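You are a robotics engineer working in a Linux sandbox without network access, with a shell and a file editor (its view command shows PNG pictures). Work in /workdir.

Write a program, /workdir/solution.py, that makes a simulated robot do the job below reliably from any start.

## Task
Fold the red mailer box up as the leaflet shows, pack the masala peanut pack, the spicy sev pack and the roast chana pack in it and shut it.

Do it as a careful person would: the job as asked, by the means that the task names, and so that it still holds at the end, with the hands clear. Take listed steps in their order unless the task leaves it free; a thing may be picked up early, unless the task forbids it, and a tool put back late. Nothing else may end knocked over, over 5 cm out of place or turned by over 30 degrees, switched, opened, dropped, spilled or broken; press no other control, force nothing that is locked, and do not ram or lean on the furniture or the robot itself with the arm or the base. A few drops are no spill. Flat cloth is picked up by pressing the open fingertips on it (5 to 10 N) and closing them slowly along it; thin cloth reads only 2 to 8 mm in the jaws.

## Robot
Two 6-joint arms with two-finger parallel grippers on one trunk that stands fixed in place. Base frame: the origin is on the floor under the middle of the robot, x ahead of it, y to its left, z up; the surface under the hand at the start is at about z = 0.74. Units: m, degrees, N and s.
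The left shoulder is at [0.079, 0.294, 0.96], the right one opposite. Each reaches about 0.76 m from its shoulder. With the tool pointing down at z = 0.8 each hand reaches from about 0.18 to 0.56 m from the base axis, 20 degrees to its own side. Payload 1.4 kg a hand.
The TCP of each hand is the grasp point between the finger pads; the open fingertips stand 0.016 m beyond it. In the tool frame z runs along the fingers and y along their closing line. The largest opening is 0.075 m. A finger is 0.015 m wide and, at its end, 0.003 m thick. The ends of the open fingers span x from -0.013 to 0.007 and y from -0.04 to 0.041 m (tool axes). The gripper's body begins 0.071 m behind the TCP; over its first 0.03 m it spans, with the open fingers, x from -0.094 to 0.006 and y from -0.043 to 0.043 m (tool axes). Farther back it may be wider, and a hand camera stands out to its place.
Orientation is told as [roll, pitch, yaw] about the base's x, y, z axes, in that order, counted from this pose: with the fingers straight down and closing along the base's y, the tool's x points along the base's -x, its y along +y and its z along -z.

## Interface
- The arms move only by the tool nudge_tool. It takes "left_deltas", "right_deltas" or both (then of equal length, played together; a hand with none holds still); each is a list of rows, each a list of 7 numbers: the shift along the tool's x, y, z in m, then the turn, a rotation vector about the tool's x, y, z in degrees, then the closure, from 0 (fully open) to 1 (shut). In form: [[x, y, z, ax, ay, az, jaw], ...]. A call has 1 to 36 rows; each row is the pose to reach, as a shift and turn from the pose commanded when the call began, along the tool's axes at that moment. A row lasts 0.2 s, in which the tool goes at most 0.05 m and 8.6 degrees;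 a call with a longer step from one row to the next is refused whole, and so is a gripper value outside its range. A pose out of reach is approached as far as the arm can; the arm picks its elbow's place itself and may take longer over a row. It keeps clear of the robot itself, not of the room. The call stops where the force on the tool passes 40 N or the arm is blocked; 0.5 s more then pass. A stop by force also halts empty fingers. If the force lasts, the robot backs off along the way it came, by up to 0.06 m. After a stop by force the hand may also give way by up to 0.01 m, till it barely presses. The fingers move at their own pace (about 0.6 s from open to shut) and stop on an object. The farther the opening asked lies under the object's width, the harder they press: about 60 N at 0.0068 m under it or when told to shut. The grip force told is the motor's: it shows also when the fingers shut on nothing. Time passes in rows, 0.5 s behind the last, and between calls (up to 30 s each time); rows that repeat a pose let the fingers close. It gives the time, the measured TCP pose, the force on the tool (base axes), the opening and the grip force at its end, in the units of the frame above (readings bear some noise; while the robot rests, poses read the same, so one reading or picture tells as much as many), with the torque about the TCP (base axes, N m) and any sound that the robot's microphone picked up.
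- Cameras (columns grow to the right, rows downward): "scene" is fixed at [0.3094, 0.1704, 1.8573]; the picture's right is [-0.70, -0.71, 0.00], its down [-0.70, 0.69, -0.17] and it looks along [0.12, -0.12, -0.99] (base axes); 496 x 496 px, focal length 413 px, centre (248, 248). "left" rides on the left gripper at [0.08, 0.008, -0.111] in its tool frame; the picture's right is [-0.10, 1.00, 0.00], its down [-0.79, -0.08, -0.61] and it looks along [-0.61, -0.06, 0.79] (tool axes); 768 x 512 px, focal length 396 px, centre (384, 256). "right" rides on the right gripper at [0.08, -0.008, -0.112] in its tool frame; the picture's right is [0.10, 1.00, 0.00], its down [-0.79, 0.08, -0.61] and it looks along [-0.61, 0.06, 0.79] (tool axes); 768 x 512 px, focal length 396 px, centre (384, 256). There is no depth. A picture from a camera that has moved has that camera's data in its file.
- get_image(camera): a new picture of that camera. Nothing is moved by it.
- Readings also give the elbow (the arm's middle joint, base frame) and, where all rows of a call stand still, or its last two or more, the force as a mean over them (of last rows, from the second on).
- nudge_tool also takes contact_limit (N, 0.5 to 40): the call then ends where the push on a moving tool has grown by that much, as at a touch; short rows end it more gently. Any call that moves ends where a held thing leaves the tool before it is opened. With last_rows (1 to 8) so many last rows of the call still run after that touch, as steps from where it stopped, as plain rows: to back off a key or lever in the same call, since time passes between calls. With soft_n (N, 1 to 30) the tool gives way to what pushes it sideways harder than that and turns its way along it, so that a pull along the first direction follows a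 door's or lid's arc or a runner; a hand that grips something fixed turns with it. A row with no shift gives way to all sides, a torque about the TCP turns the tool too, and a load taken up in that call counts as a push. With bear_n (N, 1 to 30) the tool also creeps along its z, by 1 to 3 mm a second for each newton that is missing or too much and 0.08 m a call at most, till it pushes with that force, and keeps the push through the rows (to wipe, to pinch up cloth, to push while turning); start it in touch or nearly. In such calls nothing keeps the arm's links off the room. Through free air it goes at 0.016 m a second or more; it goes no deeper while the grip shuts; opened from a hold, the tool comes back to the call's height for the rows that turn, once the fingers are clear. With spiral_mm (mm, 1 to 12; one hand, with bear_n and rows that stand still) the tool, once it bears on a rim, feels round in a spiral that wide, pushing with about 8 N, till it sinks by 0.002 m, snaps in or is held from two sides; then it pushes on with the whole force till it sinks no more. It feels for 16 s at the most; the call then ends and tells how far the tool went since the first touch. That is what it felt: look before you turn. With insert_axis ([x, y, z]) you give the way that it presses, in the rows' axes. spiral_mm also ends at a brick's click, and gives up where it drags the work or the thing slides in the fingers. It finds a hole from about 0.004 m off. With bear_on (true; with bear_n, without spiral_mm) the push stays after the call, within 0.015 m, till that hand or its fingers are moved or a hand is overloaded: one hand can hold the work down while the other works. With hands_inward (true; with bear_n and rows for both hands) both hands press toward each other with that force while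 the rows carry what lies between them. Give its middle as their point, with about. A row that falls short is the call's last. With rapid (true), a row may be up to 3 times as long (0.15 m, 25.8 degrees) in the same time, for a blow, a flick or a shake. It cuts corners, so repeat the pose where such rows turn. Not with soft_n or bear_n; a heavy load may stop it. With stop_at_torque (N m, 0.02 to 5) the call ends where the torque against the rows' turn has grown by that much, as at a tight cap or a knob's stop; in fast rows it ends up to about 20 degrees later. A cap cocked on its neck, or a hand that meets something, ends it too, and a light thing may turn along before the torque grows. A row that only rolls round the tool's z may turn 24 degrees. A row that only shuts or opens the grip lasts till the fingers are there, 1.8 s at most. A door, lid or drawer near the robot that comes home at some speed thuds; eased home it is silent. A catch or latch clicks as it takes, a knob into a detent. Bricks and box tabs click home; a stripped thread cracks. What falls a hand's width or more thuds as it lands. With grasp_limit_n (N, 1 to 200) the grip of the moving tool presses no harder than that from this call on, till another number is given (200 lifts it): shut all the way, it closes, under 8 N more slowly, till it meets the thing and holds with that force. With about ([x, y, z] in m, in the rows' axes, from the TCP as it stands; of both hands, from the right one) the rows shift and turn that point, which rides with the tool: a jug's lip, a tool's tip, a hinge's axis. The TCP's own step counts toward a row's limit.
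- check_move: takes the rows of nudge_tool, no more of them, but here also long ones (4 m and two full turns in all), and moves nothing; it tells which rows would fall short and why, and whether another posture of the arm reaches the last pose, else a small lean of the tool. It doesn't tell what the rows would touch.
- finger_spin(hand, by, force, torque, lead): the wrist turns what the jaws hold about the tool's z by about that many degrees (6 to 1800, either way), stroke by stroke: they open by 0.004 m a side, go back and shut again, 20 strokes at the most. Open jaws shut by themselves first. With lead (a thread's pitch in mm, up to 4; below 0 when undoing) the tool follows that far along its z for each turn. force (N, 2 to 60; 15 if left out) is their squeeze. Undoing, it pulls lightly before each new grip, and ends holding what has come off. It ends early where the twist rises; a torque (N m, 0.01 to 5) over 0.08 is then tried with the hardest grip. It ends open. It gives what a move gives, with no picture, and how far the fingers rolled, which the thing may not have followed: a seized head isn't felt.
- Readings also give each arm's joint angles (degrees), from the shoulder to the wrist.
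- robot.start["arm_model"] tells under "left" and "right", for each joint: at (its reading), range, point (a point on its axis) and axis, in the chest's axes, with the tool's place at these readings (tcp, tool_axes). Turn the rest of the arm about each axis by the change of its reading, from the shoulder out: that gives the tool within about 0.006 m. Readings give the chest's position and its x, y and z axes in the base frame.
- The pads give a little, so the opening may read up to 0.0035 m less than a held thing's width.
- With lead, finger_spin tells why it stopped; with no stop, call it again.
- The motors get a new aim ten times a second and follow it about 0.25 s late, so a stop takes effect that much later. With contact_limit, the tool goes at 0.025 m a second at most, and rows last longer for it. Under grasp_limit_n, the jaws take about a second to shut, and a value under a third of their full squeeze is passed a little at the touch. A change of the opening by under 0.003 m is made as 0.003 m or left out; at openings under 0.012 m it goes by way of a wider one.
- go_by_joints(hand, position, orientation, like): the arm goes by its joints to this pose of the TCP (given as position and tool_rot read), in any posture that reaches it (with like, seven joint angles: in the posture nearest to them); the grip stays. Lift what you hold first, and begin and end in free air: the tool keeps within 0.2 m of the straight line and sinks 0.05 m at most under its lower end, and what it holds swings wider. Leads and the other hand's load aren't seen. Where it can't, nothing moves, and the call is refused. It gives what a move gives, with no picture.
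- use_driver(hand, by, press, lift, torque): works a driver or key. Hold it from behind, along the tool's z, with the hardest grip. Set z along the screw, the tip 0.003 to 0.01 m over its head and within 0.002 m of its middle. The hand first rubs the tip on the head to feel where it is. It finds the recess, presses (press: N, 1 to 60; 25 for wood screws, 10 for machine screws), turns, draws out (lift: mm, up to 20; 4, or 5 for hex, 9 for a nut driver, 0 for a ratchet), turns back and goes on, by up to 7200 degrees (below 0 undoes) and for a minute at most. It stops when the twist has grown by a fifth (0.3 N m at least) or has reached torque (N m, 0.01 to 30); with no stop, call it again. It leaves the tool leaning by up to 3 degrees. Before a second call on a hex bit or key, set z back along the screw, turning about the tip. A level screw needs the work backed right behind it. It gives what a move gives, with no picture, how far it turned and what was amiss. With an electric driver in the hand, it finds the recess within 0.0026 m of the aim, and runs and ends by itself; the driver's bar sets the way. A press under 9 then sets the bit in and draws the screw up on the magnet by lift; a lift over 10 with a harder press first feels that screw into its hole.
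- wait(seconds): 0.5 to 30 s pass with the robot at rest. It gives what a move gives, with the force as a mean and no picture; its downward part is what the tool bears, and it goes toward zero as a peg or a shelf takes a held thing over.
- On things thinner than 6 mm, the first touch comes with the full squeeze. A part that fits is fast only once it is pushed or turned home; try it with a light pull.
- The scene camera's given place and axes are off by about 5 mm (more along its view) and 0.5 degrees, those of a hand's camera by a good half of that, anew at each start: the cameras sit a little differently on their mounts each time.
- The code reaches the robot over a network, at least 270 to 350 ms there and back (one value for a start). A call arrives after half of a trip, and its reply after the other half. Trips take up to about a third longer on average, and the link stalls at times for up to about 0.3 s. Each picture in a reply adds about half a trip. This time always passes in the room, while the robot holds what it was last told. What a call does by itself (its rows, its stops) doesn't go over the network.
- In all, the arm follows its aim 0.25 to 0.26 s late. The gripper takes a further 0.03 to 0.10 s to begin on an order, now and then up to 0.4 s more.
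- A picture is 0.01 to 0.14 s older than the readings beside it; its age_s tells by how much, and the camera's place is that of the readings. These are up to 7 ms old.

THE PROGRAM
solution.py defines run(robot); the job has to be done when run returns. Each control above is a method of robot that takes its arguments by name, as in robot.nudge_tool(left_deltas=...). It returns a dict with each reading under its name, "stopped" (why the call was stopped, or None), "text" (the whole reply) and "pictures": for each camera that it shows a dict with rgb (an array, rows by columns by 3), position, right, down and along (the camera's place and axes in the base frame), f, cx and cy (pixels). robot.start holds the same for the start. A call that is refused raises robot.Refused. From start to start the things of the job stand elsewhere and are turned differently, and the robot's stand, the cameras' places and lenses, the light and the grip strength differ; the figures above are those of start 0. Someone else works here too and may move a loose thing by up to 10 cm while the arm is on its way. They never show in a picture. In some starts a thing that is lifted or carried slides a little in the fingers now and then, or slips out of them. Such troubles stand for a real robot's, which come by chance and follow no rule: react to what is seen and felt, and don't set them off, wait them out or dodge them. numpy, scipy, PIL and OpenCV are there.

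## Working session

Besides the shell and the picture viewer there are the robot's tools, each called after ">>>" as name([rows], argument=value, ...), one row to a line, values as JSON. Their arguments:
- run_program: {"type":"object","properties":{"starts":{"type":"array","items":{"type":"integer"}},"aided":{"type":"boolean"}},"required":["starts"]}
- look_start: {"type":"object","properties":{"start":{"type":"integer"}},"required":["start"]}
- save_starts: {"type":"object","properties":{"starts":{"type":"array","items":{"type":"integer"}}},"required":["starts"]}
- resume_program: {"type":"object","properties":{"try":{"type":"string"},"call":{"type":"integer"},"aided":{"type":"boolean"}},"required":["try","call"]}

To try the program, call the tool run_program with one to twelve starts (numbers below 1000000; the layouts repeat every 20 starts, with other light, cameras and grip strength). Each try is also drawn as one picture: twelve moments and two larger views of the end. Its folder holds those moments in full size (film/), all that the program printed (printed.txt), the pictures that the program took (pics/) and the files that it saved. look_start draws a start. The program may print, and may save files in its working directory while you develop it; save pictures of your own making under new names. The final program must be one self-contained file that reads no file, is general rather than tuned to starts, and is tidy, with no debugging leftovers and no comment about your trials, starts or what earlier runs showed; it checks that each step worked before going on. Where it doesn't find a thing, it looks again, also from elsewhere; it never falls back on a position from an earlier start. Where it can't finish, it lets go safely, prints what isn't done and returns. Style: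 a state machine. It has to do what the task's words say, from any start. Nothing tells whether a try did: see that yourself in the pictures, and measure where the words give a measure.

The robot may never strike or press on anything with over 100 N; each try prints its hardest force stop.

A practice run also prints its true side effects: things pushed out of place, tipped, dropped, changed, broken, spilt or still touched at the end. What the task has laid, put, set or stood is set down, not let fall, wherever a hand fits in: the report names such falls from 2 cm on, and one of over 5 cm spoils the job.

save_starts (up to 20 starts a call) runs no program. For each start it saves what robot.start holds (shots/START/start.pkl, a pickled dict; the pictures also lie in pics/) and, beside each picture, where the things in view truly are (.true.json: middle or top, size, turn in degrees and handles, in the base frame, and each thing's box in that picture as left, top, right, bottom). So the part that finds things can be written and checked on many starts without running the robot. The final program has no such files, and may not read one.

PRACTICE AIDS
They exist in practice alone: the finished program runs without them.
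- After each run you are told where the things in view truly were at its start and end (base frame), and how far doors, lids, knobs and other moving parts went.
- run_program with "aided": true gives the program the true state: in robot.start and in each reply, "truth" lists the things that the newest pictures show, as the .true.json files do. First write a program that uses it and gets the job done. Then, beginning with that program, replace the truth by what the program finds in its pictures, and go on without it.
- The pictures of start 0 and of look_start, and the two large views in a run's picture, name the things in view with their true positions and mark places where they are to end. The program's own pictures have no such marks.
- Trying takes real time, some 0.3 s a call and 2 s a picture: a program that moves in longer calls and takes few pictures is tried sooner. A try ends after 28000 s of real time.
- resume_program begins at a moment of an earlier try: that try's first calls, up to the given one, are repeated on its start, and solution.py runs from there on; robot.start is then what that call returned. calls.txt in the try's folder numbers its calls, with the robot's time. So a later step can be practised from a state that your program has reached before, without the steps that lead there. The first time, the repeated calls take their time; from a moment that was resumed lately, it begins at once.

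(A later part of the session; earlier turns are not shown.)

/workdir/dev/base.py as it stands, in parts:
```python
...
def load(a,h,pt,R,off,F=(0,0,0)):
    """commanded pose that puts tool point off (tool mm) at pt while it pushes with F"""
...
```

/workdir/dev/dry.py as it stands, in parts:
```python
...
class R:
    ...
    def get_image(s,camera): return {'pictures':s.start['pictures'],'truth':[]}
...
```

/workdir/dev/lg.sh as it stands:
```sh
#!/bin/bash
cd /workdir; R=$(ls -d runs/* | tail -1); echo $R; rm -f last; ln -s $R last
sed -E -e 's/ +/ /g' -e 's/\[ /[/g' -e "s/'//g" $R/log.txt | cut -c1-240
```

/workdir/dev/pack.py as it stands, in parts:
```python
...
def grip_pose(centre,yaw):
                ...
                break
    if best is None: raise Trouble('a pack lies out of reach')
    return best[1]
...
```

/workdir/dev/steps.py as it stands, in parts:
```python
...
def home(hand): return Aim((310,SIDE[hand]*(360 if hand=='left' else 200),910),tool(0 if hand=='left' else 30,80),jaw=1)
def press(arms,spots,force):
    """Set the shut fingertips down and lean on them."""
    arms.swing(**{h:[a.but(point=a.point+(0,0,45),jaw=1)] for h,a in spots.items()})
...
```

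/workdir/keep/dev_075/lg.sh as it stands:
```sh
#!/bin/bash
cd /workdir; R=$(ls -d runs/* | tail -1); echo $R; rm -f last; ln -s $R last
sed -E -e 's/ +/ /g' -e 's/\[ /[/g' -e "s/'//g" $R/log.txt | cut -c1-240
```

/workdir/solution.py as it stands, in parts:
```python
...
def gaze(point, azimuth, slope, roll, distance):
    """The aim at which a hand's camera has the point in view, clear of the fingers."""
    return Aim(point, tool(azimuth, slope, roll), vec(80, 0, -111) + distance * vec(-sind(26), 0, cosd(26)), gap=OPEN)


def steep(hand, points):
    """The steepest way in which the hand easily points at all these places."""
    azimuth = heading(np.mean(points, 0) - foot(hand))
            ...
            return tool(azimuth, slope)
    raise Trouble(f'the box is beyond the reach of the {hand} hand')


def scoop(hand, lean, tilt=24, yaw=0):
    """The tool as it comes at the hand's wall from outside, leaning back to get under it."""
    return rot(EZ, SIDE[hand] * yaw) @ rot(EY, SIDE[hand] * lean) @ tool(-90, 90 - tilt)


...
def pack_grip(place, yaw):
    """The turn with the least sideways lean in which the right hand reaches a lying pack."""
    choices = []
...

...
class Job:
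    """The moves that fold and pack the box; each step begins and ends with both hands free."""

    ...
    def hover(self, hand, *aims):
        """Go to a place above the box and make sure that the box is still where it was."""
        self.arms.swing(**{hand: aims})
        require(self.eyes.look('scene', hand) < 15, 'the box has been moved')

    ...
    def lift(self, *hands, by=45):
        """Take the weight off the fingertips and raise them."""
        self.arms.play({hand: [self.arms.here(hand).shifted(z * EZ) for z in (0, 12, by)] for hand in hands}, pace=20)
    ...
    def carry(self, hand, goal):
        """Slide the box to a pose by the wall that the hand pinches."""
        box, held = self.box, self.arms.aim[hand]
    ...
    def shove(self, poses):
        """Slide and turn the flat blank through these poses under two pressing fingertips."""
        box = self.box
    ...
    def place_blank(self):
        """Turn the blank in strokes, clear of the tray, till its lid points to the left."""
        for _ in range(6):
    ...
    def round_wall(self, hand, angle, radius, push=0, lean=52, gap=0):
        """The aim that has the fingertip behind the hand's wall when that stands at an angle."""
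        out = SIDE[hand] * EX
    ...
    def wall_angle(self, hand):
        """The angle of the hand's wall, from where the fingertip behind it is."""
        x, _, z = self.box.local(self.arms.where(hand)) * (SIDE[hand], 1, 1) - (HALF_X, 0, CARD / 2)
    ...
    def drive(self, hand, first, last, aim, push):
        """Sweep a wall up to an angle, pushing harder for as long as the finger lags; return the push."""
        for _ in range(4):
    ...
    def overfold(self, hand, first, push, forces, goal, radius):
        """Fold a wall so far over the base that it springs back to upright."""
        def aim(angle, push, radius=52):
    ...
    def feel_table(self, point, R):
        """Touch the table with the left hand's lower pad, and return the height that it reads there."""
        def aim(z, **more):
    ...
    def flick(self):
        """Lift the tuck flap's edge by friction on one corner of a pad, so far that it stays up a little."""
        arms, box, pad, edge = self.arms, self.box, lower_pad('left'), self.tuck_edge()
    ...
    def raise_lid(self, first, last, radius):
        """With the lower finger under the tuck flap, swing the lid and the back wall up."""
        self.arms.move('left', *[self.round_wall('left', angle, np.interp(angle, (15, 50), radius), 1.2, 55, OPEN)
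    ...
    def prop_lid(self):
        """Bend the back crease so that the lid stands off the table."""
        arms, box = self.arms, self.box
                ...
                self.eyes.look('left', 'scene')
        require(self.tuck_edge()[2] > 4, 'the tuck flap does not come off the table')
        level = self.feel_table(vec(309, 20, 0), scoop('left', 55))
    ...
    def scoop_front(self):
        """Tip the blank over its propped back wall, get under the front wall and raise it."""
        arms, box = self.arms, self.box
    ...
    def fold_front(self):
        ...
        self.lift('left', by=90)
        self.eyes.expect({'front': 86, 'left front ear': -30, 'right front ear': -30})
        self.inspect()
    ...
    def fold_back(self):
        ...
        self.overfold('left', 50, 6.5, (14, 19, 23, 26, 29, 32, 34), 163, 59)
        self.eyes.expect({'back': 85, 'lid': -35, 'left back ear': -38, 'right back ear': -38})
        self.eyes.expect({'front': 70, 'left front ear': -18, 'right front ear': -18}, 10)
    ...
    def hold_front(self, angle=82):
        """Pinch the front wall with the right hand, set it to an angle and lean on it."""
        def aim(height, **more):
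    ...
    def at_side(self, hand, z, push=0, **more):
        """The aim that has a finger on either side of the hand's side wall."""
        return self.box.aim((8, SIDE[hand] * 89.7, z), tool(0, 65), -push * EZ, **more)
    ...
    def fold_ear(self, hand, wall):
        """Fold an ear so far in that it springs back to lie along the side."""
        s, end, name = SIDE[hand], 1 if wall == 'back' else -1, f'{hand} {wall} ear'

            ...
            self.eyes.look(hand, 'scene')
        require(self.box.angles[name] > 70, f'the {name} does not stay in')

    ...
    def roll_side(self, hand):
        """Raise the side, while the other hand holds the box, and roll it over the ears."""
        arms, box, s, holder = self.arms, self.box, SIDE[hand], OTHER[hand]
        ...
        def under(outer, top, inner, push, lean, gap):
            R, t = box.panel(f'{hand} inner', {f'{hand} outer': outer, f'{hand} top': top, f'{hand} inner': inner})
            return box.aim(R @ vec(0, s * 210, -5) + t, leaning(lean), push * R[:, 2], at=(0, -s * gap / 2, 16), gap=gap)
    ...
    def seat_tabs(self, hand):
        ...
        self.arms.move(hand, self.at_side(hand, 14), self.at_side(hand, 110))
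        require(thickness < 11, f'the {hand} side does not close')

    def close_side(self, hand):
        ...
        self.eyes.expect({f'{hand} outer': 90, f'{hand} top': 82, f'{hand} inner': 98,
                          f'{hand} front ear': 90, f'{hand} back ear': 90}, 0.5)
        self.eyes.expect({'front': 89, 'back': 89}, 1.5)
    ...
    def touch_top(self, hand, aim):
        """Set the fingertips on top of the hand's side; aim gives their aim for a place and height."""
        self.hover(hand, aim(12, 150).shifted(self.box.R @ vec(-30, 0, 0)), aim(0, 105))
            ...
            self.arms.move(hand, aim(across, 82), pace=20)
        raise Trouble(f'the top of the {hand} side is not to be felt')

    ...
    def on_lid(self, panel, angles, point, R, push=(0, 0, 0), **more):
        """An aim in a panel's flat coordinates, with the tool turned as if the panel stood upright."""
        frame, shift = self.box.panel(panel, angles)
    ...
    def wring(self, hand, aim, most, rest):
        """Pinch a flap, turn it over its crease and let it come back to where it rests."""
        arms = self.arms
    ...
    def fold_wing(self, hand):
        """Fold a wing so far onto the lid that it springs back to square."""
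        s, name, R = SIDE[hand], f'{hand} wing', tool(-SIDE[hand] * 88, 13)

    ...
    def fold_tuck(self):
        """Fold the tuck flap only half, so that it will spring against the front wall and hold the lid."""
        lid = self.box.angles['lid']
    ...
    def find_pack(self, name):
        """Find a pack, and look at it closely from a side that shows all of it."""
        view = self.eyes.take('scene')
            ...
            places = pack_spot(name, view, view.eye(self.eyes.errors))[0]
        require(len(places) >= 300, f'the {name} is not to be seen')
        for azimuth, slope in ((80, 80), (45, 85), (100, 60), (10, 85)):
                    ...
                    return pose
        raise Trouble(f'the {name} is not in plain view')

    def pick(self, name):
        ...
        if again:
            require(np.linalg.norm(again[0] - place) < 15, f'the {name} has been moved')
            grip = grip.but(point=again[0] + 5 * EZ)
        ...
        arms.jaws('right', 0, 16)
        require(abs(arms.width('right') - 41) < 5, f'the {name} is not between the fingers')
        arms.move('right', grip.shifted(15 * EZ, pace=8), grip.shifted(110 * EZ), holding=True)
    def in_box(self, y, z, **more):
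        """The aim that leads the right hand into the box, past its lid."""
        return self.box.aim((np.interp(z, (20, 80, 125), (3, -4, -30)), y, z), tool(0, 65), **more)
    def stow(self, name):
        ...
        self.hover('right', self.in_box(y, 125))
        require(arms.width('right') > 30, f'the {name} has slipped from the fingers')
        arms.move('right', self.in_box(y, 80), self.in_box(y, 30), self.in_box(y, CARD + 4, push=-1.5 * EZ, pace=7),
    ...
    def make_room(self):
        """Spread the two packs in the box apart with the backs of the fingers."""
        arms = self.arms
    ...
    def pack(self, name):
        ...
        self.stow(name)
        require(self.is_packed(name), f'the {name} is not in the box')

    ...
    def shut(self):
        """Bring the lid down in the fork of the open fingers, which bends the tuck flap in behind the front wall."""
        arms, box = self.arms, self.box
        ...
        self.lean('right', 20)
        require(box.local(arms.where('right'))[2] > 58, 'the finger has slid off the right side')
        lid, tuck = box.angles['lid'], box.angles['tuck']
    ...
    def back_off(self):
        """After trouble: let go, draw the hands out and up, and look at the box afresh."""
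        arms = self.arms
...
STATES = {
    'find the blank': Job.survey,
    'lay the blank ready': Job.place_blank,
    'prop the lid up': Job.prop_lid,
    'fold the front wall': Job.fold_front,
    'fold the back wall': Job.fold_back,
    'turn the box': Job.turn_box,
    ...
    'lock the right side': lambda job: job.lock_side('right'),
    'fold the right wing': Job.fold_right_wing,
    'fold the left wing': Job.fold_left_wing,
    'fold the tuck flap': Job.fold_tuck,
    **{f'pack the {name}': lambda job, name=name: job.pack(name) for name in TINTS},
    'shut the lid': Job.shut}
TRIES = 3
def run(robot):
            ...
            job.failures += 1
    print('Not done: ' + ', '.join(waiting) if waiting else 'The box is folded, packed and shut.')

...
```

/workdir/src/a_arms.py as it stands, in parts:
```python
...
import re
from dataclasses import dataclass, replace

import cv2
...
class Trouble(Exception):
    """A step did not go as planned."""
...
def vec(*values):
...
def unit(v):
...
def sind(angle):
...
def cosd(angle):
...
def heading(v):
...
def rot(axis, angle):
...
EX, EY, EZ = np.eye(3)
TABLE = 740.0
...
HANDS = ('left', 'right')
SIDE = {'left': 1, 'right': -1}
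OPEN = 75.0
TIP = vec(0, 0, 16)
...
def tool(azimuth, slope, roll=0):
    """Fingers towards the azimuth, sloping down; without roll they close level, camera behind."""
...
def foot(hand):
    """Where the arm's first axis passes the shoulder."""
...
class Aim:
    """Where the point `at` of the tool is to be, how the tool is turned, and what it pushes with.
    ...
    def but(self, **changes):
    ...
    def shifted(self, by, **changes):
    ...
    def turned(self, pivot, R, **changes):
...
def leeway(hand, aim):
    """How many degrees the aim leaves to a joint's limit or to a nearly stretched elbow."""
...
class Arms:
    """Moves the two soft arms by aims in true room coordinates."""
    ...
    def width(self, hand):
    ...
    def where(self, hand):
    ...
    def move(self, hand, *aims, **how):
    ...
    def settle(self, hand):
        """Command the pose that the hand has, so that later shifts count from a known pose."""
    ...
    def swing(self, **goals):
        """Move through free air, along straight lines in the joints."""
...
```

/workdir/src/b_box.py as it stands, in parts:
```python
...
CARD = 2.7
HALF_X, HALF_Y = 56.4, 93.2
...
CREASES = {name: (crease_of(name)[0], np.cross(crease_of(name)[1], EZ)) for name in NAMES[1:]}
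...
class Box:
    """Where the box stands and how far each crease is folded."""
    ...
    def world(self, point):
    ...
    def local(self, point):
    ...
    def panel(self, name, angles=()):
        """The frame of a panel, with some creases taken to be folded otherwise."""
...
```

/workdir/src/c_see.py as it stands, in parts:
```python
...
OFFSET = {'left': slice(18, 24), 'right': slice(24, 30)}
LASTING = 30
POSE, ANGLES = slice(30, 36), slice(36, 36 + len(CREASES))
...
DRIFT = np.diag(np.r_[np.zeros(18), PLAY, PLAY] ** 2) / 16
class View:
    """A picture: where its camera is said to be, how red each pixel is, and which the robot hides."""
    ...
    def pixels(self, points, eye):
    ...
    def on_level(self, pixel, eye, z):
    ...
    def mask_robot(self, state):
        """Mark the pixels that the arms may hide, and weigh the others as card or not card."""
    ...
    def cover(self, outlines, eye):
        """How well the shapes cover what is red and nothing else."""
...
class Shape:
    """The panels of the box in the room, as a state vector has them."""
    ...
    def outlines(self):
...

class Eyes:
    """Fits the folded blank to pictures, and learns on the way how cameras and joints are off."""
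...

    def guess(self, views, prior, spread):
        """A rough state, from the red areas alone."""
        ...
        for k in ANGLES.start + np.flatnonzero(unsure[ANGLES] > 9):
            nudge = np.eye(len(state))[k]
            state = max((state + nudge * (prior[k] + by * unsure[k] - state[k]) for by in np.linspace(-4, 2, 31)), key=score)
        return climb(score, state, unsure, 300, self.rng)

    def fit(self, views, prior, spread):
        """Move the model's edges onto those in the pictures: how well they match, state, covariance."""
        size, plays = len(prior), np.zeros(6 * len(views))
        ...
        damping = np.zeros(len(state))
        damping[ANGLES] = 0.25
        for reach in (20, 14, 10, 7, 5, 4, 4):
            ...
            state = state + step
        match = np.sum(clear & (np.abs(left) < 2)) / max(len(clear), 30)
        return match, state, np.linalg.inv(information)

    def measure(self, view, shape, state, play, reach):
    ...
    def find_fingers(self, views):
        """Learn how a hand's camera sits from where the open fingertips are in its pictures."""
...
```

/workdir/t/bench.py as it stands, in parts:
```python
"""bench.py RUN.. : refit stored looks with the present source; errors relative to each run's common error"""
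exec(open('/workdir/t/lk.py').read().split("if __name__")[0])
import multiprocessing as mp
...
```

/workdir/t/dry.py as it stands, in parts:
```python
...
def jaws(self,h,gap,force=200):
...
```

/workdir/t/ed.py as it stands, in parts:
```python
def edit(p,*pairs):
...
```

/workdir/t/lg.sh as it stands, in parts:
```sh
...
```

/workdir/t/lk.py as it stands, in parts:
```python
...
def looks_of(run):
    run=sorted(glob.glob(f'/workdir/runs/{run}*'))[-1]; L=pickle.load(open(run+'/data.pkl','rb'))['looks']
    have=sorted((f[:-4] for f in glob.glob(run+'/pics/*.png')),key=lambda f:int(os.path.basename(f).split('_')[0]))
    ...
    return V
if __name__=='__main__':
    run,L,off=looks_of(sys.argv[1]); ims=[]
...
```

```bash
cd /workdir; sed -i 's/damping\[ANGLES\] = 0.25/damping[ANGLES] = 0.02/' src/c_see.py; python /tmp/p.py | cut -c1-220 | awk '{print $2,$3,$4,$5,$(NF-2),$(NF-1),$NF}' | tr '\n' ';'; python t/bench.py 087_start7 087_start9 087_start10 087_start5 | cut -c1-200 | grep -v -E 'top:|inner:'
```

```text
[(91, 88), (90, 88), (90, 88)] 0.87;[(91, 82), (90, 80), (90, 83)] 0.88;[(89, 88), (90, 88), (90, 88)] 0.87;[(91, 88), (90, 88), (90, 88)] 0.87;[(88, 88), (90, 88), (90, 88)] 0.87;[(90, 87), (90, 87), (90, 87)] 0.87;[(91, 88), (84, 88), (89, 88)] 0.87;[(91, 88), (90, 88), (90, 88)] 0.87;[(90, 88), (88, 88), (88, 87)] 0.84;[(90, 88), (88, 88), (88, 87)] 0.84;[(93, 92), (90, 92), (88, 89)] 0.84;[(93, 87), (88, 87), (88, 87)] 0.84;[(103, 89), (102, 89), (102, 89)] 0.88;[(87, 90), (88, 89), (88, 87)] 0.84;[(86, 93), (87, 93), (88, 92)] 0.8;[(88, 91), (88, 91), (88, 87)] 0.84;087_start7 common [-1.2  0.2  0.7] rms new [1.4 0.9 0.3] old [1.4 0.9 0.3] match 0.921 old 0.921 t 1.2
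    133 carry:117/turn_box:325 sr 0.96(0.96) [-0.5 -0.6 -0.1] [-0.5 -0.6 -0.1] front:72(78)
    410 shut:665 slr 0.87(0.82) [ 2.  -0.   0.2] [ 1.8 -0.4  0.1] left wing:80(89) right wing:81(89)
    420 inspect:79/back_off:677 slr 0.87(0.87) [2.3 0.3 0.2] [2.3 0.3 0.2] lid:76(91) left wing:80(89) right wing:81(89)
    424 inspect:79/shut:646 slr 0.88(0.87) [3.  0.7 0.3] [3.  0.7 0.3] lid:75(91) left wing:80(89) right wing:81(89)
    443 shut:665 slr 0.78(0.82) [ 3.7 -0.1 -0.6] [ 3.6 -0.3 -0.6] left wing:80(89) right wing:81(88)
087_start9 common [-2.5  1.9 -0.4] rms new [0.8 1.4 0.3] old [0.8 1.3 0.3] match 0.898 old 0.899 t 1.4
    133 carry:117/turn_box:325 sr 0.97(0.97) [-0.2  0.1  0. ] [-0.2  0.1  0. ] front:73(78)
    314 hover:87/hold_front:338 sr 0.71(0.70) [ 0.5 -0.3  0. ] [ 0.6 -0.3  0. ]
    367 hover:87/make_room:610 sr 0.82(0.82) [-0.7  3.8  0.4] [-0.7  3.8  0.4]
    382 hover:87/stow:600 sr 0.82(0.82) [-1.3  4.3  0.5] [-1.3  4.3  0.5]
    410 shut:665 slr 0.79(0.84) [ 0.6 -1.4  0.4] [ 0.6 -1.4  0.4] left wing:84(89)
87_start10 common [-3.6  5.8  0.9] rms new [1.3 1.  0.3] old [1.3 1.  0.3] match 0.920 old 0.919 t 1.4
    158 carry:117/turn_box:325 sr 0.97(0.97) [-1.9 -0.1  0.5] [-1.9 -0.1  0.5] front:72(78)
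    436 shut:665 slr 0.85(0.85) [ 0.7 -0.9  0.1] [ 0.7 -0.9  0.1] left wing:81(89)
087_start5 common [5.8 4.8 0.8] rms new [0.7 0.8 0.3] old [0.7 0.8 0.3] match 0.928 old 0.928 t 1.6
```

```bash
cd /workdir; cat > t/wing.py <<'E'
exec(open('/workdir/t/lk.py').read().split("if __name__")[0])
for d in sorted(glob.glob(f'/workdir/runs/{sys.argv[1]}*')):
    try: L=pickle.load(open(d+'/data.pkl','rb'))['looks']
    except OSError: continue
    print(d[-8:])
    for name in sys.argv[2:] or('left wing','right wing','lid'):
        out=[];last=None
        for l in L:
            e=l['state'][ANGLES][list(CREASES).index(name)]; t=l['truth'][0].get(name)
            if t is not None and abs(t)>20 and (last is None or abs(t-last[1])>1.5 or abs(e-last[0])>2.5): out.append(f"{l['tag'].split('/')[-1].split(':')[0]}#{l['views'][-1][0]} {e:.0f}({t:.0f})"); last=e,t
        if out: print('  ',name,*out)
E
python t/wing.py 087_start7;python t/wing.py 087_start9;python t/wing.py 087_start10; for s in 7 9 10; do t/lg.sh 087_start$s | grep -E 'fold_wing:51[0-9]' | cut -c1-100; done
```

```text
7_start7
   left wing fold_left_wing#311 81(80) shut#410 80(89)
   right wing fold_right_wing#288 80(81) shut#410 81(89)
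   lid fold_back#125 -40(-42) close_side#188 -40(-39) hold_side#202 -38(-39) hold_front#314 -35(-36) stow#342 -31(-31) shut#410 75(91)
7_start9
   left wing fold_left_wing#311 87(87) stow#359 86(84) shut#410 84(89)
   right wing fold_right_wing#288 86(87)
   lid fold_back#125 -32(-33) close_side#188 -34(-32) lock_side#199 -31(-32) stow#342 -26(-27) shut#410 90(91)
_start10
   left wing fold_left_wing#336 84(83) shut#436 81(89)
   right wing fold_right_wing#313 88(89)
   lid fold_back#150 -38(-40) close_side#213 -37(-37) fold_right_wing#306 -40(-39) hold_front#339 -37(-37) stow#368 -30(-30) shut#436 90(91)
m #275 fold_wing:510/fold_right_wing:521 r at[79 -134 130] e[-2 -2 2] w50
m #276 fold_wing:511/fold_right_wing:521 r at[102 -53 125] e[11 -10 4] w10
m #277 fold_wing:514/fold_right_wing:521 r at[60 -154 143] e[0 0 -3] w70
m #302 fold_wing:510/fold_left_wing:538 l at[82 133 128] e[3 1 -1] w50
m #303 fold_wing:511/fold_left_wing:538 l at[96 53 123] e[8 9 1] w12
m #304 fold_wing:514/fold_left_wing:538 l at[54 154 145] e[-3 0 -1] w70
m #275 fold_wing:510/fold_right_wing:521 r at[73 -133 131] e[0 -1 0] w50
m #276 fold_wing:511/fold_right_wing:521 r at[85 -47 128] e[0 -3 3] w12
m #277 fold_wing:514/fold_right_wing:521 r at[50 -154 143] e[-1 0 -3] w70
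m #302 fold_wing:510/fold_left_wing:538 l at[71 132 130] e[-2 0 -1] w50
m #303 fold_wing:511/fold_left_wing:538 l at[84 48 124] e[0 4 0] w12
m #304 fold_wing:514/fold_left_wing:538 l at[49 155 146] e[-1 0 0] w70
m #300 fold_wing:510/fold_right_wing:521 r at[77 -133 131] e[-2 -1 2] w50
m #301 fold_wing:511/fold_right_wing:521 r at[91 -47 124] e[2 -3 2] w12
m #302 fold_wing:514/fold_right_wing:521 r at[58 -153 145] e[1 2 -2] w70
m #327 fold_wing:510/fold_left_wing:538 l at[81 132 128] e[0 0 -1] w50
m #328 fold_wing:511/fold_left_wing:538 l at[95 51 122] e[5 8 1] w12
m #329 fold_wing:514/fold_left_wing:538 l at[59 154 145] e[-1 0 -1] w70
```

```bash
cd /workdir; cp -r src keep/src_087; python - <<'E'
exec(open('t/ed.py').read())
edit('a',("from dataclasses import dataclass, replace\n","from collections import Counter, namedtuple\nfrom dataclasses import dataclass, replace\n"))
edit('c',(("class Eyes:","    def guess(self"),'''Fit = namedtuple('Fit', 'match state covariance cover')


class Eyes:
    """Fits the folded blank to pictures, and learns on the way how cameras and joints are off."""

    def __init__(self, robot, arms, box):
        self.robot, self.arms, self.box = robot, arms, box
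        self.rng = np.random.default_rng(0)
        self.errors = np.zeros(LASTING)
        hand_mount, joints = (3, 3, 5, 0.3, 0.3, 0.3), (1, 1, 1.3, 2.5, 2.5, 2.5)
        self.covariance = np.diag(np.r_[5, 5, 9, 0.5, 0.5, 0.5, hand_mount, hand_mount, joints, joints] ** 2)
        self.doubt, self.expected, self.views = dict.fromkeys(CREASES, 0.3), {}, {}

    def take(self, camera):
        view = View(camera, self.robot.get_image(camera=camera)['pictures'][camera], self.arms.reading)
        view.mask_robot(self.errors)
        return view

    def expect(self, angles, doubt=15):
        """Note where some creases should be after the coming moves, and by how much they may not be."""
        self.expected.update(angles)
        self.doubt.update(dict.fromkeys(angles, doubt))

    def priors(self, slip, tilt):
        """State and spread as expected; after a big fold also as if it had come off by half or not at all."""
        seen, hoped, doubt = (vec(*values.values()) for values in (
            self.box.angles, {**self.box.angles, **self.expected}, self.doubt))
        shapes, change = [(hoped, doubt)], np.abs(hoped - seen)
        if change.max() > 40:
            shapes += [(angles, np.maximum(doubt, 25 * (change > 10))) for angles in ((seen + hoped) / 2, seen)]
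        for angles, doubt in shapes:
            back = angles[list(CREASES).index('back')]
            tip = back / 2 * (4 < back < 45)  # the lid's weight may tip the box onto its back wall
            yield (np.r_[self.errors, self.box.pose, 0, 0, tip, angles],
                   np.r_[slip, slip, slip / 2, tilt, tilt, max(tilt, 1.4 * tip), doubt])

    def best_fit(self, views, priors):
        """The fit from the first prior, unless another one covers the red clearly better."""
        first, *others = (self.fit(views, *prior) for prior in priors)
        return max([first] + [fit for fit in others if fit.cover > first.cover + 60], key=lambda fit: fit.cover)

    def look(self, *cameras, slip=5, tilt=0.2):
        """Bring the box up to date, and return how far it was from where it was taken to be."""
        views, before = [self.take(camera) for camera in cameras], self.box.pose
        fit = self.best_fit(views, self.priors(slip, tilt))
        if fit.match < 0.65:
            if 'scene' not in cameras:
                views.insert(0, self.take('scene'))
            moved = [(self.search(views[0], prior, 140, 45), spread) for prior, spread in self.priors(8, tilt)]
            fit = self.best_fit(views, [*self.priors(slip, tilt), *moved])
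        self.accept(views, fit, 0.45)
        return np.linalg.norm((self.box.pose - before) * (1, 1, 2))

    def find_blank(self, camera):
        """Find the flat blank anywhere in a camera's picture."""
        view, (prior, spread) = self.take(camera), next(self.priors(8, 0.1))
        prior[POSE][:2] = 400, 170
        for reach in (500, 60):
            prior = self.search(view, prior, reach, 180)
        self.accept([view], self.fit([view], prior, spread), 0.6)

    def accept(self, views, fit, least):
        if fit.match < least:
            raise Trouble('the box is not to be made out')
        self.errors, self.covariance = fit.state[:LASTING], fit.covariance[:LASTING, :LASTING] + DRIFT
        self.expected, self.views = {}, {view.camera: view for view in views}
        for view, play in zip(views, fit.state[ANGLES.stop:].reshape(-1, 6)):
            if view.camera in HANDS:
                self.arms.offset[view.camera] = fit.state[OFFSET[view.camera]] + play
        self.box.place(*fit.state[POSE][:3])
        for name, angle, doubt in zip(CREASES, fit.state[ANGLES], np.diag(fit.covariance)[ANGLES] ** 0.5):
            self.box.angles[name] = angle
            self.doubt[name] = max(doubt, min(self.doubt[name], 3))

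    def search(self, view, state, reach, degrees):
        """The state with the box shifted and turned to where it covers the red best."""
        eye, place, found = view.eye(state), vec(*state[POSE][:2], TABLE), []
        margin = int(reach * view.f / np.linalg.norm(place - eye[0]) / view.scale)
        weight, middle = np.pad(view.weight, margin), view.pixels(place, eye)
        for yaw in np.arange(-degrees, degrees + 1, 5):
            trial = state.copy()
            trial[POSE][2] = (trial[POSE][2] + yaw + 180) % 360 - 180
            shadow = view.shadow(Shape(trial).outlines(), eye).astype(np.float32)
            shift = np.subtract(cv2.minMaxLoc(cv2.matchTemplate(weight, shadow, cv2.TM_CCORR))[3], margin)
            trial[POSE][:2] = view.on_level(middle + shift * view.scale, eye, TABLE)[:2]
            found.append((view.cover(Shape(trial).outlines(), eye), trial))
        return max(found, key=lambda result: result[0])[1]

'''),
("""            nudge = np.eye(len(state))[k]
            state = max((state + nudge * (prior[k] + by * unsure[k] - state[k]) for by in np.linspace(-4, 2, 31)), key=score)
""","""            angles = np.clip(prior[k] + unsure[k] * np.linspace(-3, 3, 31), -60, 115)
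            state = max([state] + [np.r_[state[:k], angle, state[k + 1:]] for angle in angles], key=score)
"""),
('''"""Move the model's edges onto those in the pictures: how well they match, state, covariance."""''','''"""Move the model's edges onto those in the pictures; the share that gets there is the match."""'''),
("""        match = np.sum(clear & (np.abs(left) < 2)) / max(len(clear), 30)
        return match, state, np.linalg.inv(information)
""","""        outlines, plays = Shape(state).outlines(), state[size:].reshape(-1, 6)
        return Fit(np.sum(clear & (np.abs(left) < 2)) / max(len(clear), 30), state, np.linalg.inv(information),
                   sum(view.cover(outlines, view.eye(state, play)) for view, play in zip(views, plays)))
"""))
E
cat > src/d_job.py <<'E'


# ------------------------------------------------------------------------------- ways to stand

OTHER = {'left': 'right', 'right': 'left'}
HOME = {'left': Aim((390, 440, 945), tool(-62, 62), gap=OPEN), 'right': Aim((330, -215, 945), tool(62, 60), gap=OPEN)}

# Where the box is put so that the arms reach what they fold: x, y and yaw.
TURNING_PLACE = vec(390, 190)
WALL_POSE = vec(410, 114, 93)
SIDE_POSE = {'left': vec(400, 190, 12), 'right': vec(375, 190, -3)}
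FLAP_POSE = {'left': vec(412, 70, 28), 'right': vec(415, 140, -20)}

# Views of the flat blank from which an arm's errors show best: azimuth, slope, roll and distance.
SURVEY = {'left': ((-80, 55, -20, 370), (-100, 95, 20, 310), (-10, 90, 0, 310), (100, 110, 10, 320)),
          'right': ((90, 55, 0, 390), (60, 50, -90, 340), (50, 70, -20, 320), (110, 35, 90, 370))}
PLACES_IN_BOX = dict(zip(TINTS, (33, -33, 0)))


def gaze(point, azimuth, slope, roll, distance):
    """The aim at which a hand's camera has the point in view, clear of the fingers."""
    return Aim(point, tool(azimuth, slope, roll), vec(80, 0, -111) + distance * vec(-sind(26), 0, cosd(26)), gap=OPEN)


def steep(hand, points):
    """The steepest way in which the hand easily points at all these places."""
    azimuth = heading(np.mean(points, 0) - foot(hand))
    for slope in range(85, 34, -5):
        if all(leeway(hand, Aim(p + z * EZ, tool(azimuth, slope))) > 14 for p in points for z in (0, 40)):
            return tool(azimuth, slope)
    raise Trouble(f'the box is beyond the reach of the {hand} hand')


def scoop(hand, lean, tilt=24, yaw=0):
    """The tool as it comes at the hand's wall from outside, leaning back to get under it."""
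    return rot(EZ, SIDE[hand] * yaw) @ rot(EY, SIDE[hand] * lean) @ tool(-90, 90 - tilt)


def lower_pad(hand):
    return vec(5, SIDE[hand] * OPEN / 2, 16)


def pack_grip(place, yaw):
    """The turn with the least sideways lean in which the right hand reaches a lying pack."""
    choices = []
    for azimuth, cost in ((yaw % 180, 0), (yaw % 180 - 180, 12)):
        along = vec(cosd(azimuth), sind(azimuth), 0)
        outward = np.sign(np.cross(along, EZ) @ (place - foot('right')))
        for lean in range(0, 50, 3):
            R = rot(along, -outward * lean) @ tool(azimuth, 65)
            if all(leeway('right', Aim(place + z * EZ, R)) > 8 for z in (0, 80)):
                choices.append((lean + cost, R))
    if not choices:
        raise Trouble('a pack lies out of reach')
    return min(choices, key=lambda choice: choice[0])[1]


def require(condition, complaint):
    if not condition:
        raise Trouble(complaint)


class Job:
    """The moves that fold and pack the box; each step begins and ends with both hands free."""

    def __init__(self, robot):
        self.arms, self.box = Arms(robot), Box(0, 0, 0)
        self.eyes = Eyes(robot, self.arms, self.box)
        self.found, self.packed, self.repeats = False, set(), 0

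    # ---- what has been seen and heard

    def is_at(self, pose, within):
        return np.linalg.norm((self.box.pose - pose) * (1, 1, 1.5)) < within

    def is_folded(self, **least):
        return all(self.box.angles[name.replace('_', ' ')] > angle for name, angle in least.items())

    def is_closed(self, side):
        outer, top, inner = (self.box.angles[f'{side} {part}'] for part in ('outer', 'top', 'inner'))
        return self.is_locked(side) or (outer > 80 and top + inner > 165)

    def is_locked(self, side):
        return self.arms.clicks >= (2 if side == 'left' else 4)

    def is_shut(self):
        return self.box.angles['back'] + self.box.angles['lid'] > 175 and self.is_folded(tuck=75)

    # ---- small moves

    def park(self, *hands):
        self.arms.swing(**{hand: [HOME[hand]] for hand in hands or HANDS})

    def inspect(self, slip=5):
        self.park()
        if self.found:
            self.eyes.look('scene', *HANDS, slip=slip)

    def confirm(self, hand):
        require(self.eyes.look('scene', hand) < 15, 'the box has been moved')

    def hover(self, hand, *aims):
        """Go to a place above the box and make sure that the box is still where it was."""
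        self.arms.swing(**{hand: aims})
        self.confirm(hand)

    def press(self, force, confirm=False, **spots):
        """Set the shut fingertips down and lean on them."""
        arms = self.arms
        arms.swing(**{hand: [aim.shifted(45 * EZ, gap=0)] for hand, aim in spots.items()})
        if confirm:
            self.confirm(next(iter(spots)))
        arms.play({hand: [aim.shifted(12 * EZ), aim.shifted(-4 * EZ, push=-EZ, pace=4)]
                   for hand, aim in spots.items()}, pace=15)
        for share in (0.5, 1):
            arms.play({hand: [arms.here(hand, push=-share * force * EZ)] for hand in spots}, pace=12)

    def lift(self, *hands, by=45):
        """Take the weight off the fingertips and raise them."""
        self.arms.play({hand: [self.arms.here(hand).shifted(z * EZ) for z in (0, 12, by)] for hand in hands}, pace=20)

    def lean(self, hand, force, pace=12):
        self.arms.move(hand, self.arms.here(hand, push=-force * EZ), pace=pace)

    def pinch(self, hand, force):
        self.arms.jaws(hand, 0, force)
        require(self.arms.width(hand) > 1, f'the {hand} hand has missed the card')

    def let_go(self, hand):
        self.lean(hand, 0, 15)
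        self.arms.jaws(hand, 30)
        clear = self.arms.aim[hand].shifted(70 * EZ)
        self.arms.move(hand, clear, clear.shifted(self.box.R @ vec(-20, SIDE[hand] * 45, 35)))

    def back_off(self):
        """After trouble: let go, draw the hands out and up, and look at the box afresh."""
        arms, eyes = self.arms, self.eyes
        for hand in HANDS:
            arms.settle(hand)
            arms.jaws(hand, min(OPEN, max(arms.width(hand) + 10, 15)))
        for hand in HANDS:
            here = arms.here(hand)
            out = here.shifted(-50 * here.R[:, 2])
            arms.move(hand, out, out.shifted(max(0, TABLE + 200 - out.point[2]) * EZ), pace=20)
        eyes.doubt.update({name: max(doubt, 12) for name, doubt in eyes.doubt.items() if doubt > 2})
        self.inspect(slip=15)

    # ---- finding the box and bringing it where it is needed

    def find_blank(self):
        self.park()
        for camera in ('scene', *HANDS):
            try:
                return self.eyes.find_blank(camera)
            except Trouble:
                continue
        raise Trouble('no camera shows the flat box')

    def survey(self):
        """Look at the blank from all round, which shows how each arm and its camera are off."""
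        self.find_blank()
        for hand in HANDS:
            views = []
            for view in SURVEY[hand]:
                aim = gaze(self.box.origin, *view)
                if leeway(hand, aim) > 2:
                    self.arms.swing(**{hand: [aim]})
                    self.eyes.look(hand, slip=8)
                    views.append(self.eyes.views[hand])
            require(views, f'the box is beyond the reach of the {hand} hand')
            self.eyes.find_fingers(views)
            self.park(hand)
        self.found = True

    def shove(self, poses):
        """Slide and turn the flat blank through these poses under two pressing fingertips."""
        box = self.box
        poses = np.vstack([box.pose] + [np.linspace(a, b, 2 + int(np.linalg.norm((b - a) * (1, 1, 2)) / 20))[1:]
                                        for a, b in zip([box.pose] + poses, poses)])
        grip = rot(EZ, -(box.pose[2] + poses[-1, 2]) / 2) @ vec(0, 105, 0)
        tracks = {hand: np.array([Box(*pose).world(SIDE[hand] * grip + CARD * EZ) for pose in poses])
                  for hand in HANDS}
        self.press(12, True, **{hand: Aim(track[0], steep(hand, track)) for hand, track in tracks.items()})
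        self.arms.play({hand: [self.arms.aim[hand].shifted((p - track[0]), push=12 * (0.5 * unit(way) - EZ))
                               for p, way in zip(track, np.gradient(track, axis=0))]
                        for hand, track in tracks.items()}, pace=60)
        self.lift(*HANDS)
        box.place(*poses[-1])
        self.eyes.look('scene', 'left', slip=20)

    def place_blank(self):
        """Turn the blank in strokes, clear of the tray, till its lid points to the left."""
        for _ in range(6):
            if self.is_at(WALL_POSE, 14):
                return
            now, left = self.box.pose[2], WALL_POSE[2] - self.box.pose[2]
            then = now + np.clip(left + np.clip(left, -5, 5), -55, 55)
            poses = [vec(*TURNING_PLACE, now + 1), vec(*TURNING_PLACE, min(then, 80))] if now < 70 else []
            self.shove(poses + [vec(*WALL_POSE[:2], then)] * int(then > 80))

    def carry(self, hand, goal):
        """Slide the box to a pose by the wall that the hand pinches."""
        box, held = self.box, self.arms.aim[hand]
        grip, R = box.local(held.point), box.R.T @ held.R
        self.arms.move(hand, *[Box(*pose).aim(grip, R) for pose in np.linspace(box.pose, goal, 7)[1:]],
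                       pace=25, bend=6)
        box.place(*goal)
        self.eyes.look('scene', OTHER[hand], slip=10, tilt=1)

    def carry_by_front(self, pose):
        arms, box, R, grip = self.arms, self.box, rot(EY, -11) @ tool(-90, 84), vec(-64, 25, 38)
        over = [box.aim((130, 0, 270), tool(-90, 60))] * int(box.pose[2] > 45)
        self.hover('left', *over, box.aim(grip + (10, 0, 190), tool(-90, 66)), box.aim(grip + (-8, 0, 120), R, gap=60))
        arms.move('left', box.aim(grip + (-8, 0, 45), R), box.aim(grip, R), pace=20)
        self.pinch('left', 25)
        self.eyes.expect({'front': 78}, 6)
        self.carry('left', pose)
        arms.jaws('left', 38)
        arms.move('left', box.aim(grip + (-15, 0, 90), R), box.aim(grip + (-10, 60, 170), R))
        if pose[2] > 45:
            arms.swing(left=[box.aim((130, 0, 270), tool(-90, 60))])

    def at_side(self, hand, z, **more):
        """The aim that has a finger on either side of the hand's side wall."""
        return self.box.aim((8, SIDE[hand] * 89.7, z), tool(0, 65), **more)

    def straddle(self, hand, z):
        aside = self.box.R @ vec(-30, SIDE[hand] * 20, 0)
        self.hover(hand, self.at_side(hand, 170, gap=38).shifted(aside), self.at_side(hand, 95, gap=38))
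        self.arms.move(hand, self.at_side(hand, 60), self.at_side(hand, z), pace=20)

    def carry_by_side(self, pose):
        self.straddle('left', 27)
        self.pinch('left', 40)
        self.carry('left', pose)

    def bring_box(self, pose):
        """See to it that the box stands at a pose, by the means that its shape allows."""
        if pose is None or self.is_at(pose, 28):
            return
        if self.is_closed('left'):
            self.carry_by_side(pose)
            self.let_go('left')
        elif self.is_folded(front=55):
            self.carry_by_front(pose)
        else:
            self.place_blank()
        self.inspect()
        require(self.is_at(pose, 40), 'the box does not go where it is needed')

    # ---- front and back wall

    def round_wall(self, hand, angle, radius, push=0, lean=52, gap=0):
        """The aim that has the fingertip behind the hand's wall when that stands at an angle."""
        out = SIDE[hand] * EX
        along, normal = out * cosd(angle) + EZ * sind(angle), EZ * cosd(angle) - out * sind(angle)
        return self.box.aim(HALF_X * out + (0, 20, CARD / 2) + radius * along - 4 * normal, scoop(hand, lean),
                            push * normal, at=lower_pad(hand) if gap else TIP, gap=gap)

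    def wall_angle(self, hand):
        """The angle of the hand's wall, from where the fingertip behind it is."""
        x, _, z = self.box.local(self.arms.where(hand)) * (SIDE[hand], 1, 1) - (HALF_X, 0, CARD / 2)
        return (heading((x, z)) + np.degrees(4 / max(np.hypot(x, z), 10))) % 360

    def drive(self, hand, first, last, aim, push):
        """Sweep a wall up to an angle, pushing harder for as long as the finger lags; return the push."""
        for _ in range(4):
            angles = np.linspace(first, last, int(abs(last - first) / 12) + 2)[1:]
            self.arms.move(hand, *[aim(angle, push) for angle in angles], pace=18)
            first = self.wall_angle(hand)
            if last - first < 5 or push >= 12:
                break
            push = min(12, push + 0.16 * (last - first))
        return push

    def overfold(self, hand, first, push, forces, goal, radius):
        """Fold a wall so far over the base that it springs back to upright."""
        def aim(angle, push, radius=52):
            return self.round_wall(hand, angle, radius, push, np.interp(angle, (90, 150), (52, 30)))

        self.drive(hand, first, 126, aim, push)
        for force in forces:
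            self.arms.move(hand, aim(min(self.wall_angle(hand) + 5, 160), force, radius), pace=10)
            if self.wall_angle(hand) > goal + 3 * self.repeats:
                break
        self.arms.move(hand, aim(140, 0), aim(115, 0), self.round_wall(hand, 80, 60),
                       self.round_wall(hand, 50, 110), pace=20)

    def feel_table(self, point, R):
        """Touch the table with the left hand's lower pad, and return the height that it reads there."""
        def aim(z, **more):
            return self.box.aim(point + z * EZ, R, at=lower_pad('left'), **more)

        self.arms.swing(left=[aim(45, gap=OPEN)])
        self.arms.move('left', aim(12), aim(-4, push=-EZ, pace=4), pace=15, rest=1)
        return self.box.local(self.arms.where('left'))[2] * EZ

    def tuck_edge(self, angles=()):
        R, t = self.box.panel('tuck', angles)
        return R @ vec(289, 20, 0) + t

    def flick(self):
        """Lift the tuck flap's edge by friction on one corner of a pad, so far that it stays up a little."""
        arms, box, pad, edge = self.arms, self.box, lower_pad('left'), self.tuck_edge()
        level = self.feel_table(edge * (1, 1, 0) + 14 * EX, scoop('left', 10, 24, 13))
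        arms.move('left', box.aim(edge * (1, 1, 0) + level, scoop('left', 10, 24, 13), (-8, 0, -1.5), at=pad), pace=7)
        beside, aims = box.local(arms.where('left')) - edge, []
        for back, lid, tuck, lift in ((3, 5, 3, 1), (5, 11, 6, 1.6), (6, 19, 8, 2.2), (6, 27, 8, 2.5), (9, 31, 8, 2.5)):
            angles = {'back': back, 'lid': lid, 'tuck': tuck}
            R, push = scoop('left', 10 + 0.3 * (back + lid + tuck), 24, 13), box.panel('tuck', angles)[0] @ (-8, 0, lift)
            aims.append(box.aim(self.tuck_edge(angles) + beside, R, push, at=pad))
        self.eyes.expect({'back': 0}, 1)
        self.eyes.expect({'lid': 6, 'tuck': 0}, 5)
        if beside[0] > -14:
            arms.move('left', *aims)
        here = box.local(arms.where('left'))
        arms.move('left', box.aim(here, scoop('left', 25), at=pad),
                  box.aim((330, 20, max(0.7 * here[2], 30)), scoop('left', 35), at=pad))
        self.eyes.look('scene', 'left')

    def raise_lid(self, first, last, radius):
        """With the lower finger under the tuck flap, swing the lid and the back wall up."""
        self.arms.move('left', *[self.round_wall('left', angle, np.interp(angle, (15, 50), radius), 1.2, 55, OPEN)
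                                 for angle in np.linspace(first, last, int((last - first) / 12) + 1)], pace=25)

    def prop_lid(self):
        """Bend the back crease so that the lid stands off the table."""
        arms, box = self.arms, self.box
        self.press(23, True, right=box.aim((-30, 20, CARD), scoop('right', 30, 15)))
        for _ in range(4):
            if self.tuck_edge()[2] < 7:
                self.flick()
        require(self.tuck_edge()[2] > 5, 'the tuck flap does not come off the table')
        level = self.feel_table(vec(309, 20, 0), scoop('left', 57))
        level += np.clip(self.tuck_edge()[2] / 2 - 3, 0.5, 10) * EZ
        arms.move('left', *[box.aim(vec(x, 20, 0) + level, scoop('left', 57), at=lower_pad('left'))
                            for x in (309, 260)], pace=8)
        self.eyes.expect({'back': 14, 'lid': 9}, 7)
        self.raise_lid(8, 58 + 4 * self.repeats, (200, 200))
        arms.move('left', *[self.round_wall('left', angle, radius, gap=OPEN)
                            for angle, radius in ((35, 205), (20, 220), (20, 255), (35, 275))])
        self.lift('right')

    def scoop_front(self):
        """Tip the blank over its propped back wall, get under the front wall and raise it."""
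        arms, box = self.arms, self.box

        def aim(angle, radius, push=0):
            return self.round_wall('right', angle, radius, push, gap=OPEN)

        spot, R = box.panel('back')[0] @ vec(45, 20, 0) + HALF_X * EX, scoop('left', 5, 15)
        self.hover('left', box.aim(spot + 90 * EZ, R, gap=0))
        arms.move('left', box.aim(spot + 12 * EZ, R), box.aim((*spot[:2], 4), R, -5 * EZ, pace=6))
        arms.swing(right=[aim(25, 130)])
        arms.move('right', aim(11, 82), aim(16, 45), pace=20)
        self.lift('left', by=60)
        self.press(24, left=box.aim((20, 10, CARD), scoop('left', 36, 15)))
        self.eyes.expect({'front': 86, 'left front ear': -25, 'right front ear': -25})
        push = self.drive('right', 16, 72, lambda angle, push: aim(angle, 48, push * min(1, angle / 30)), 6)
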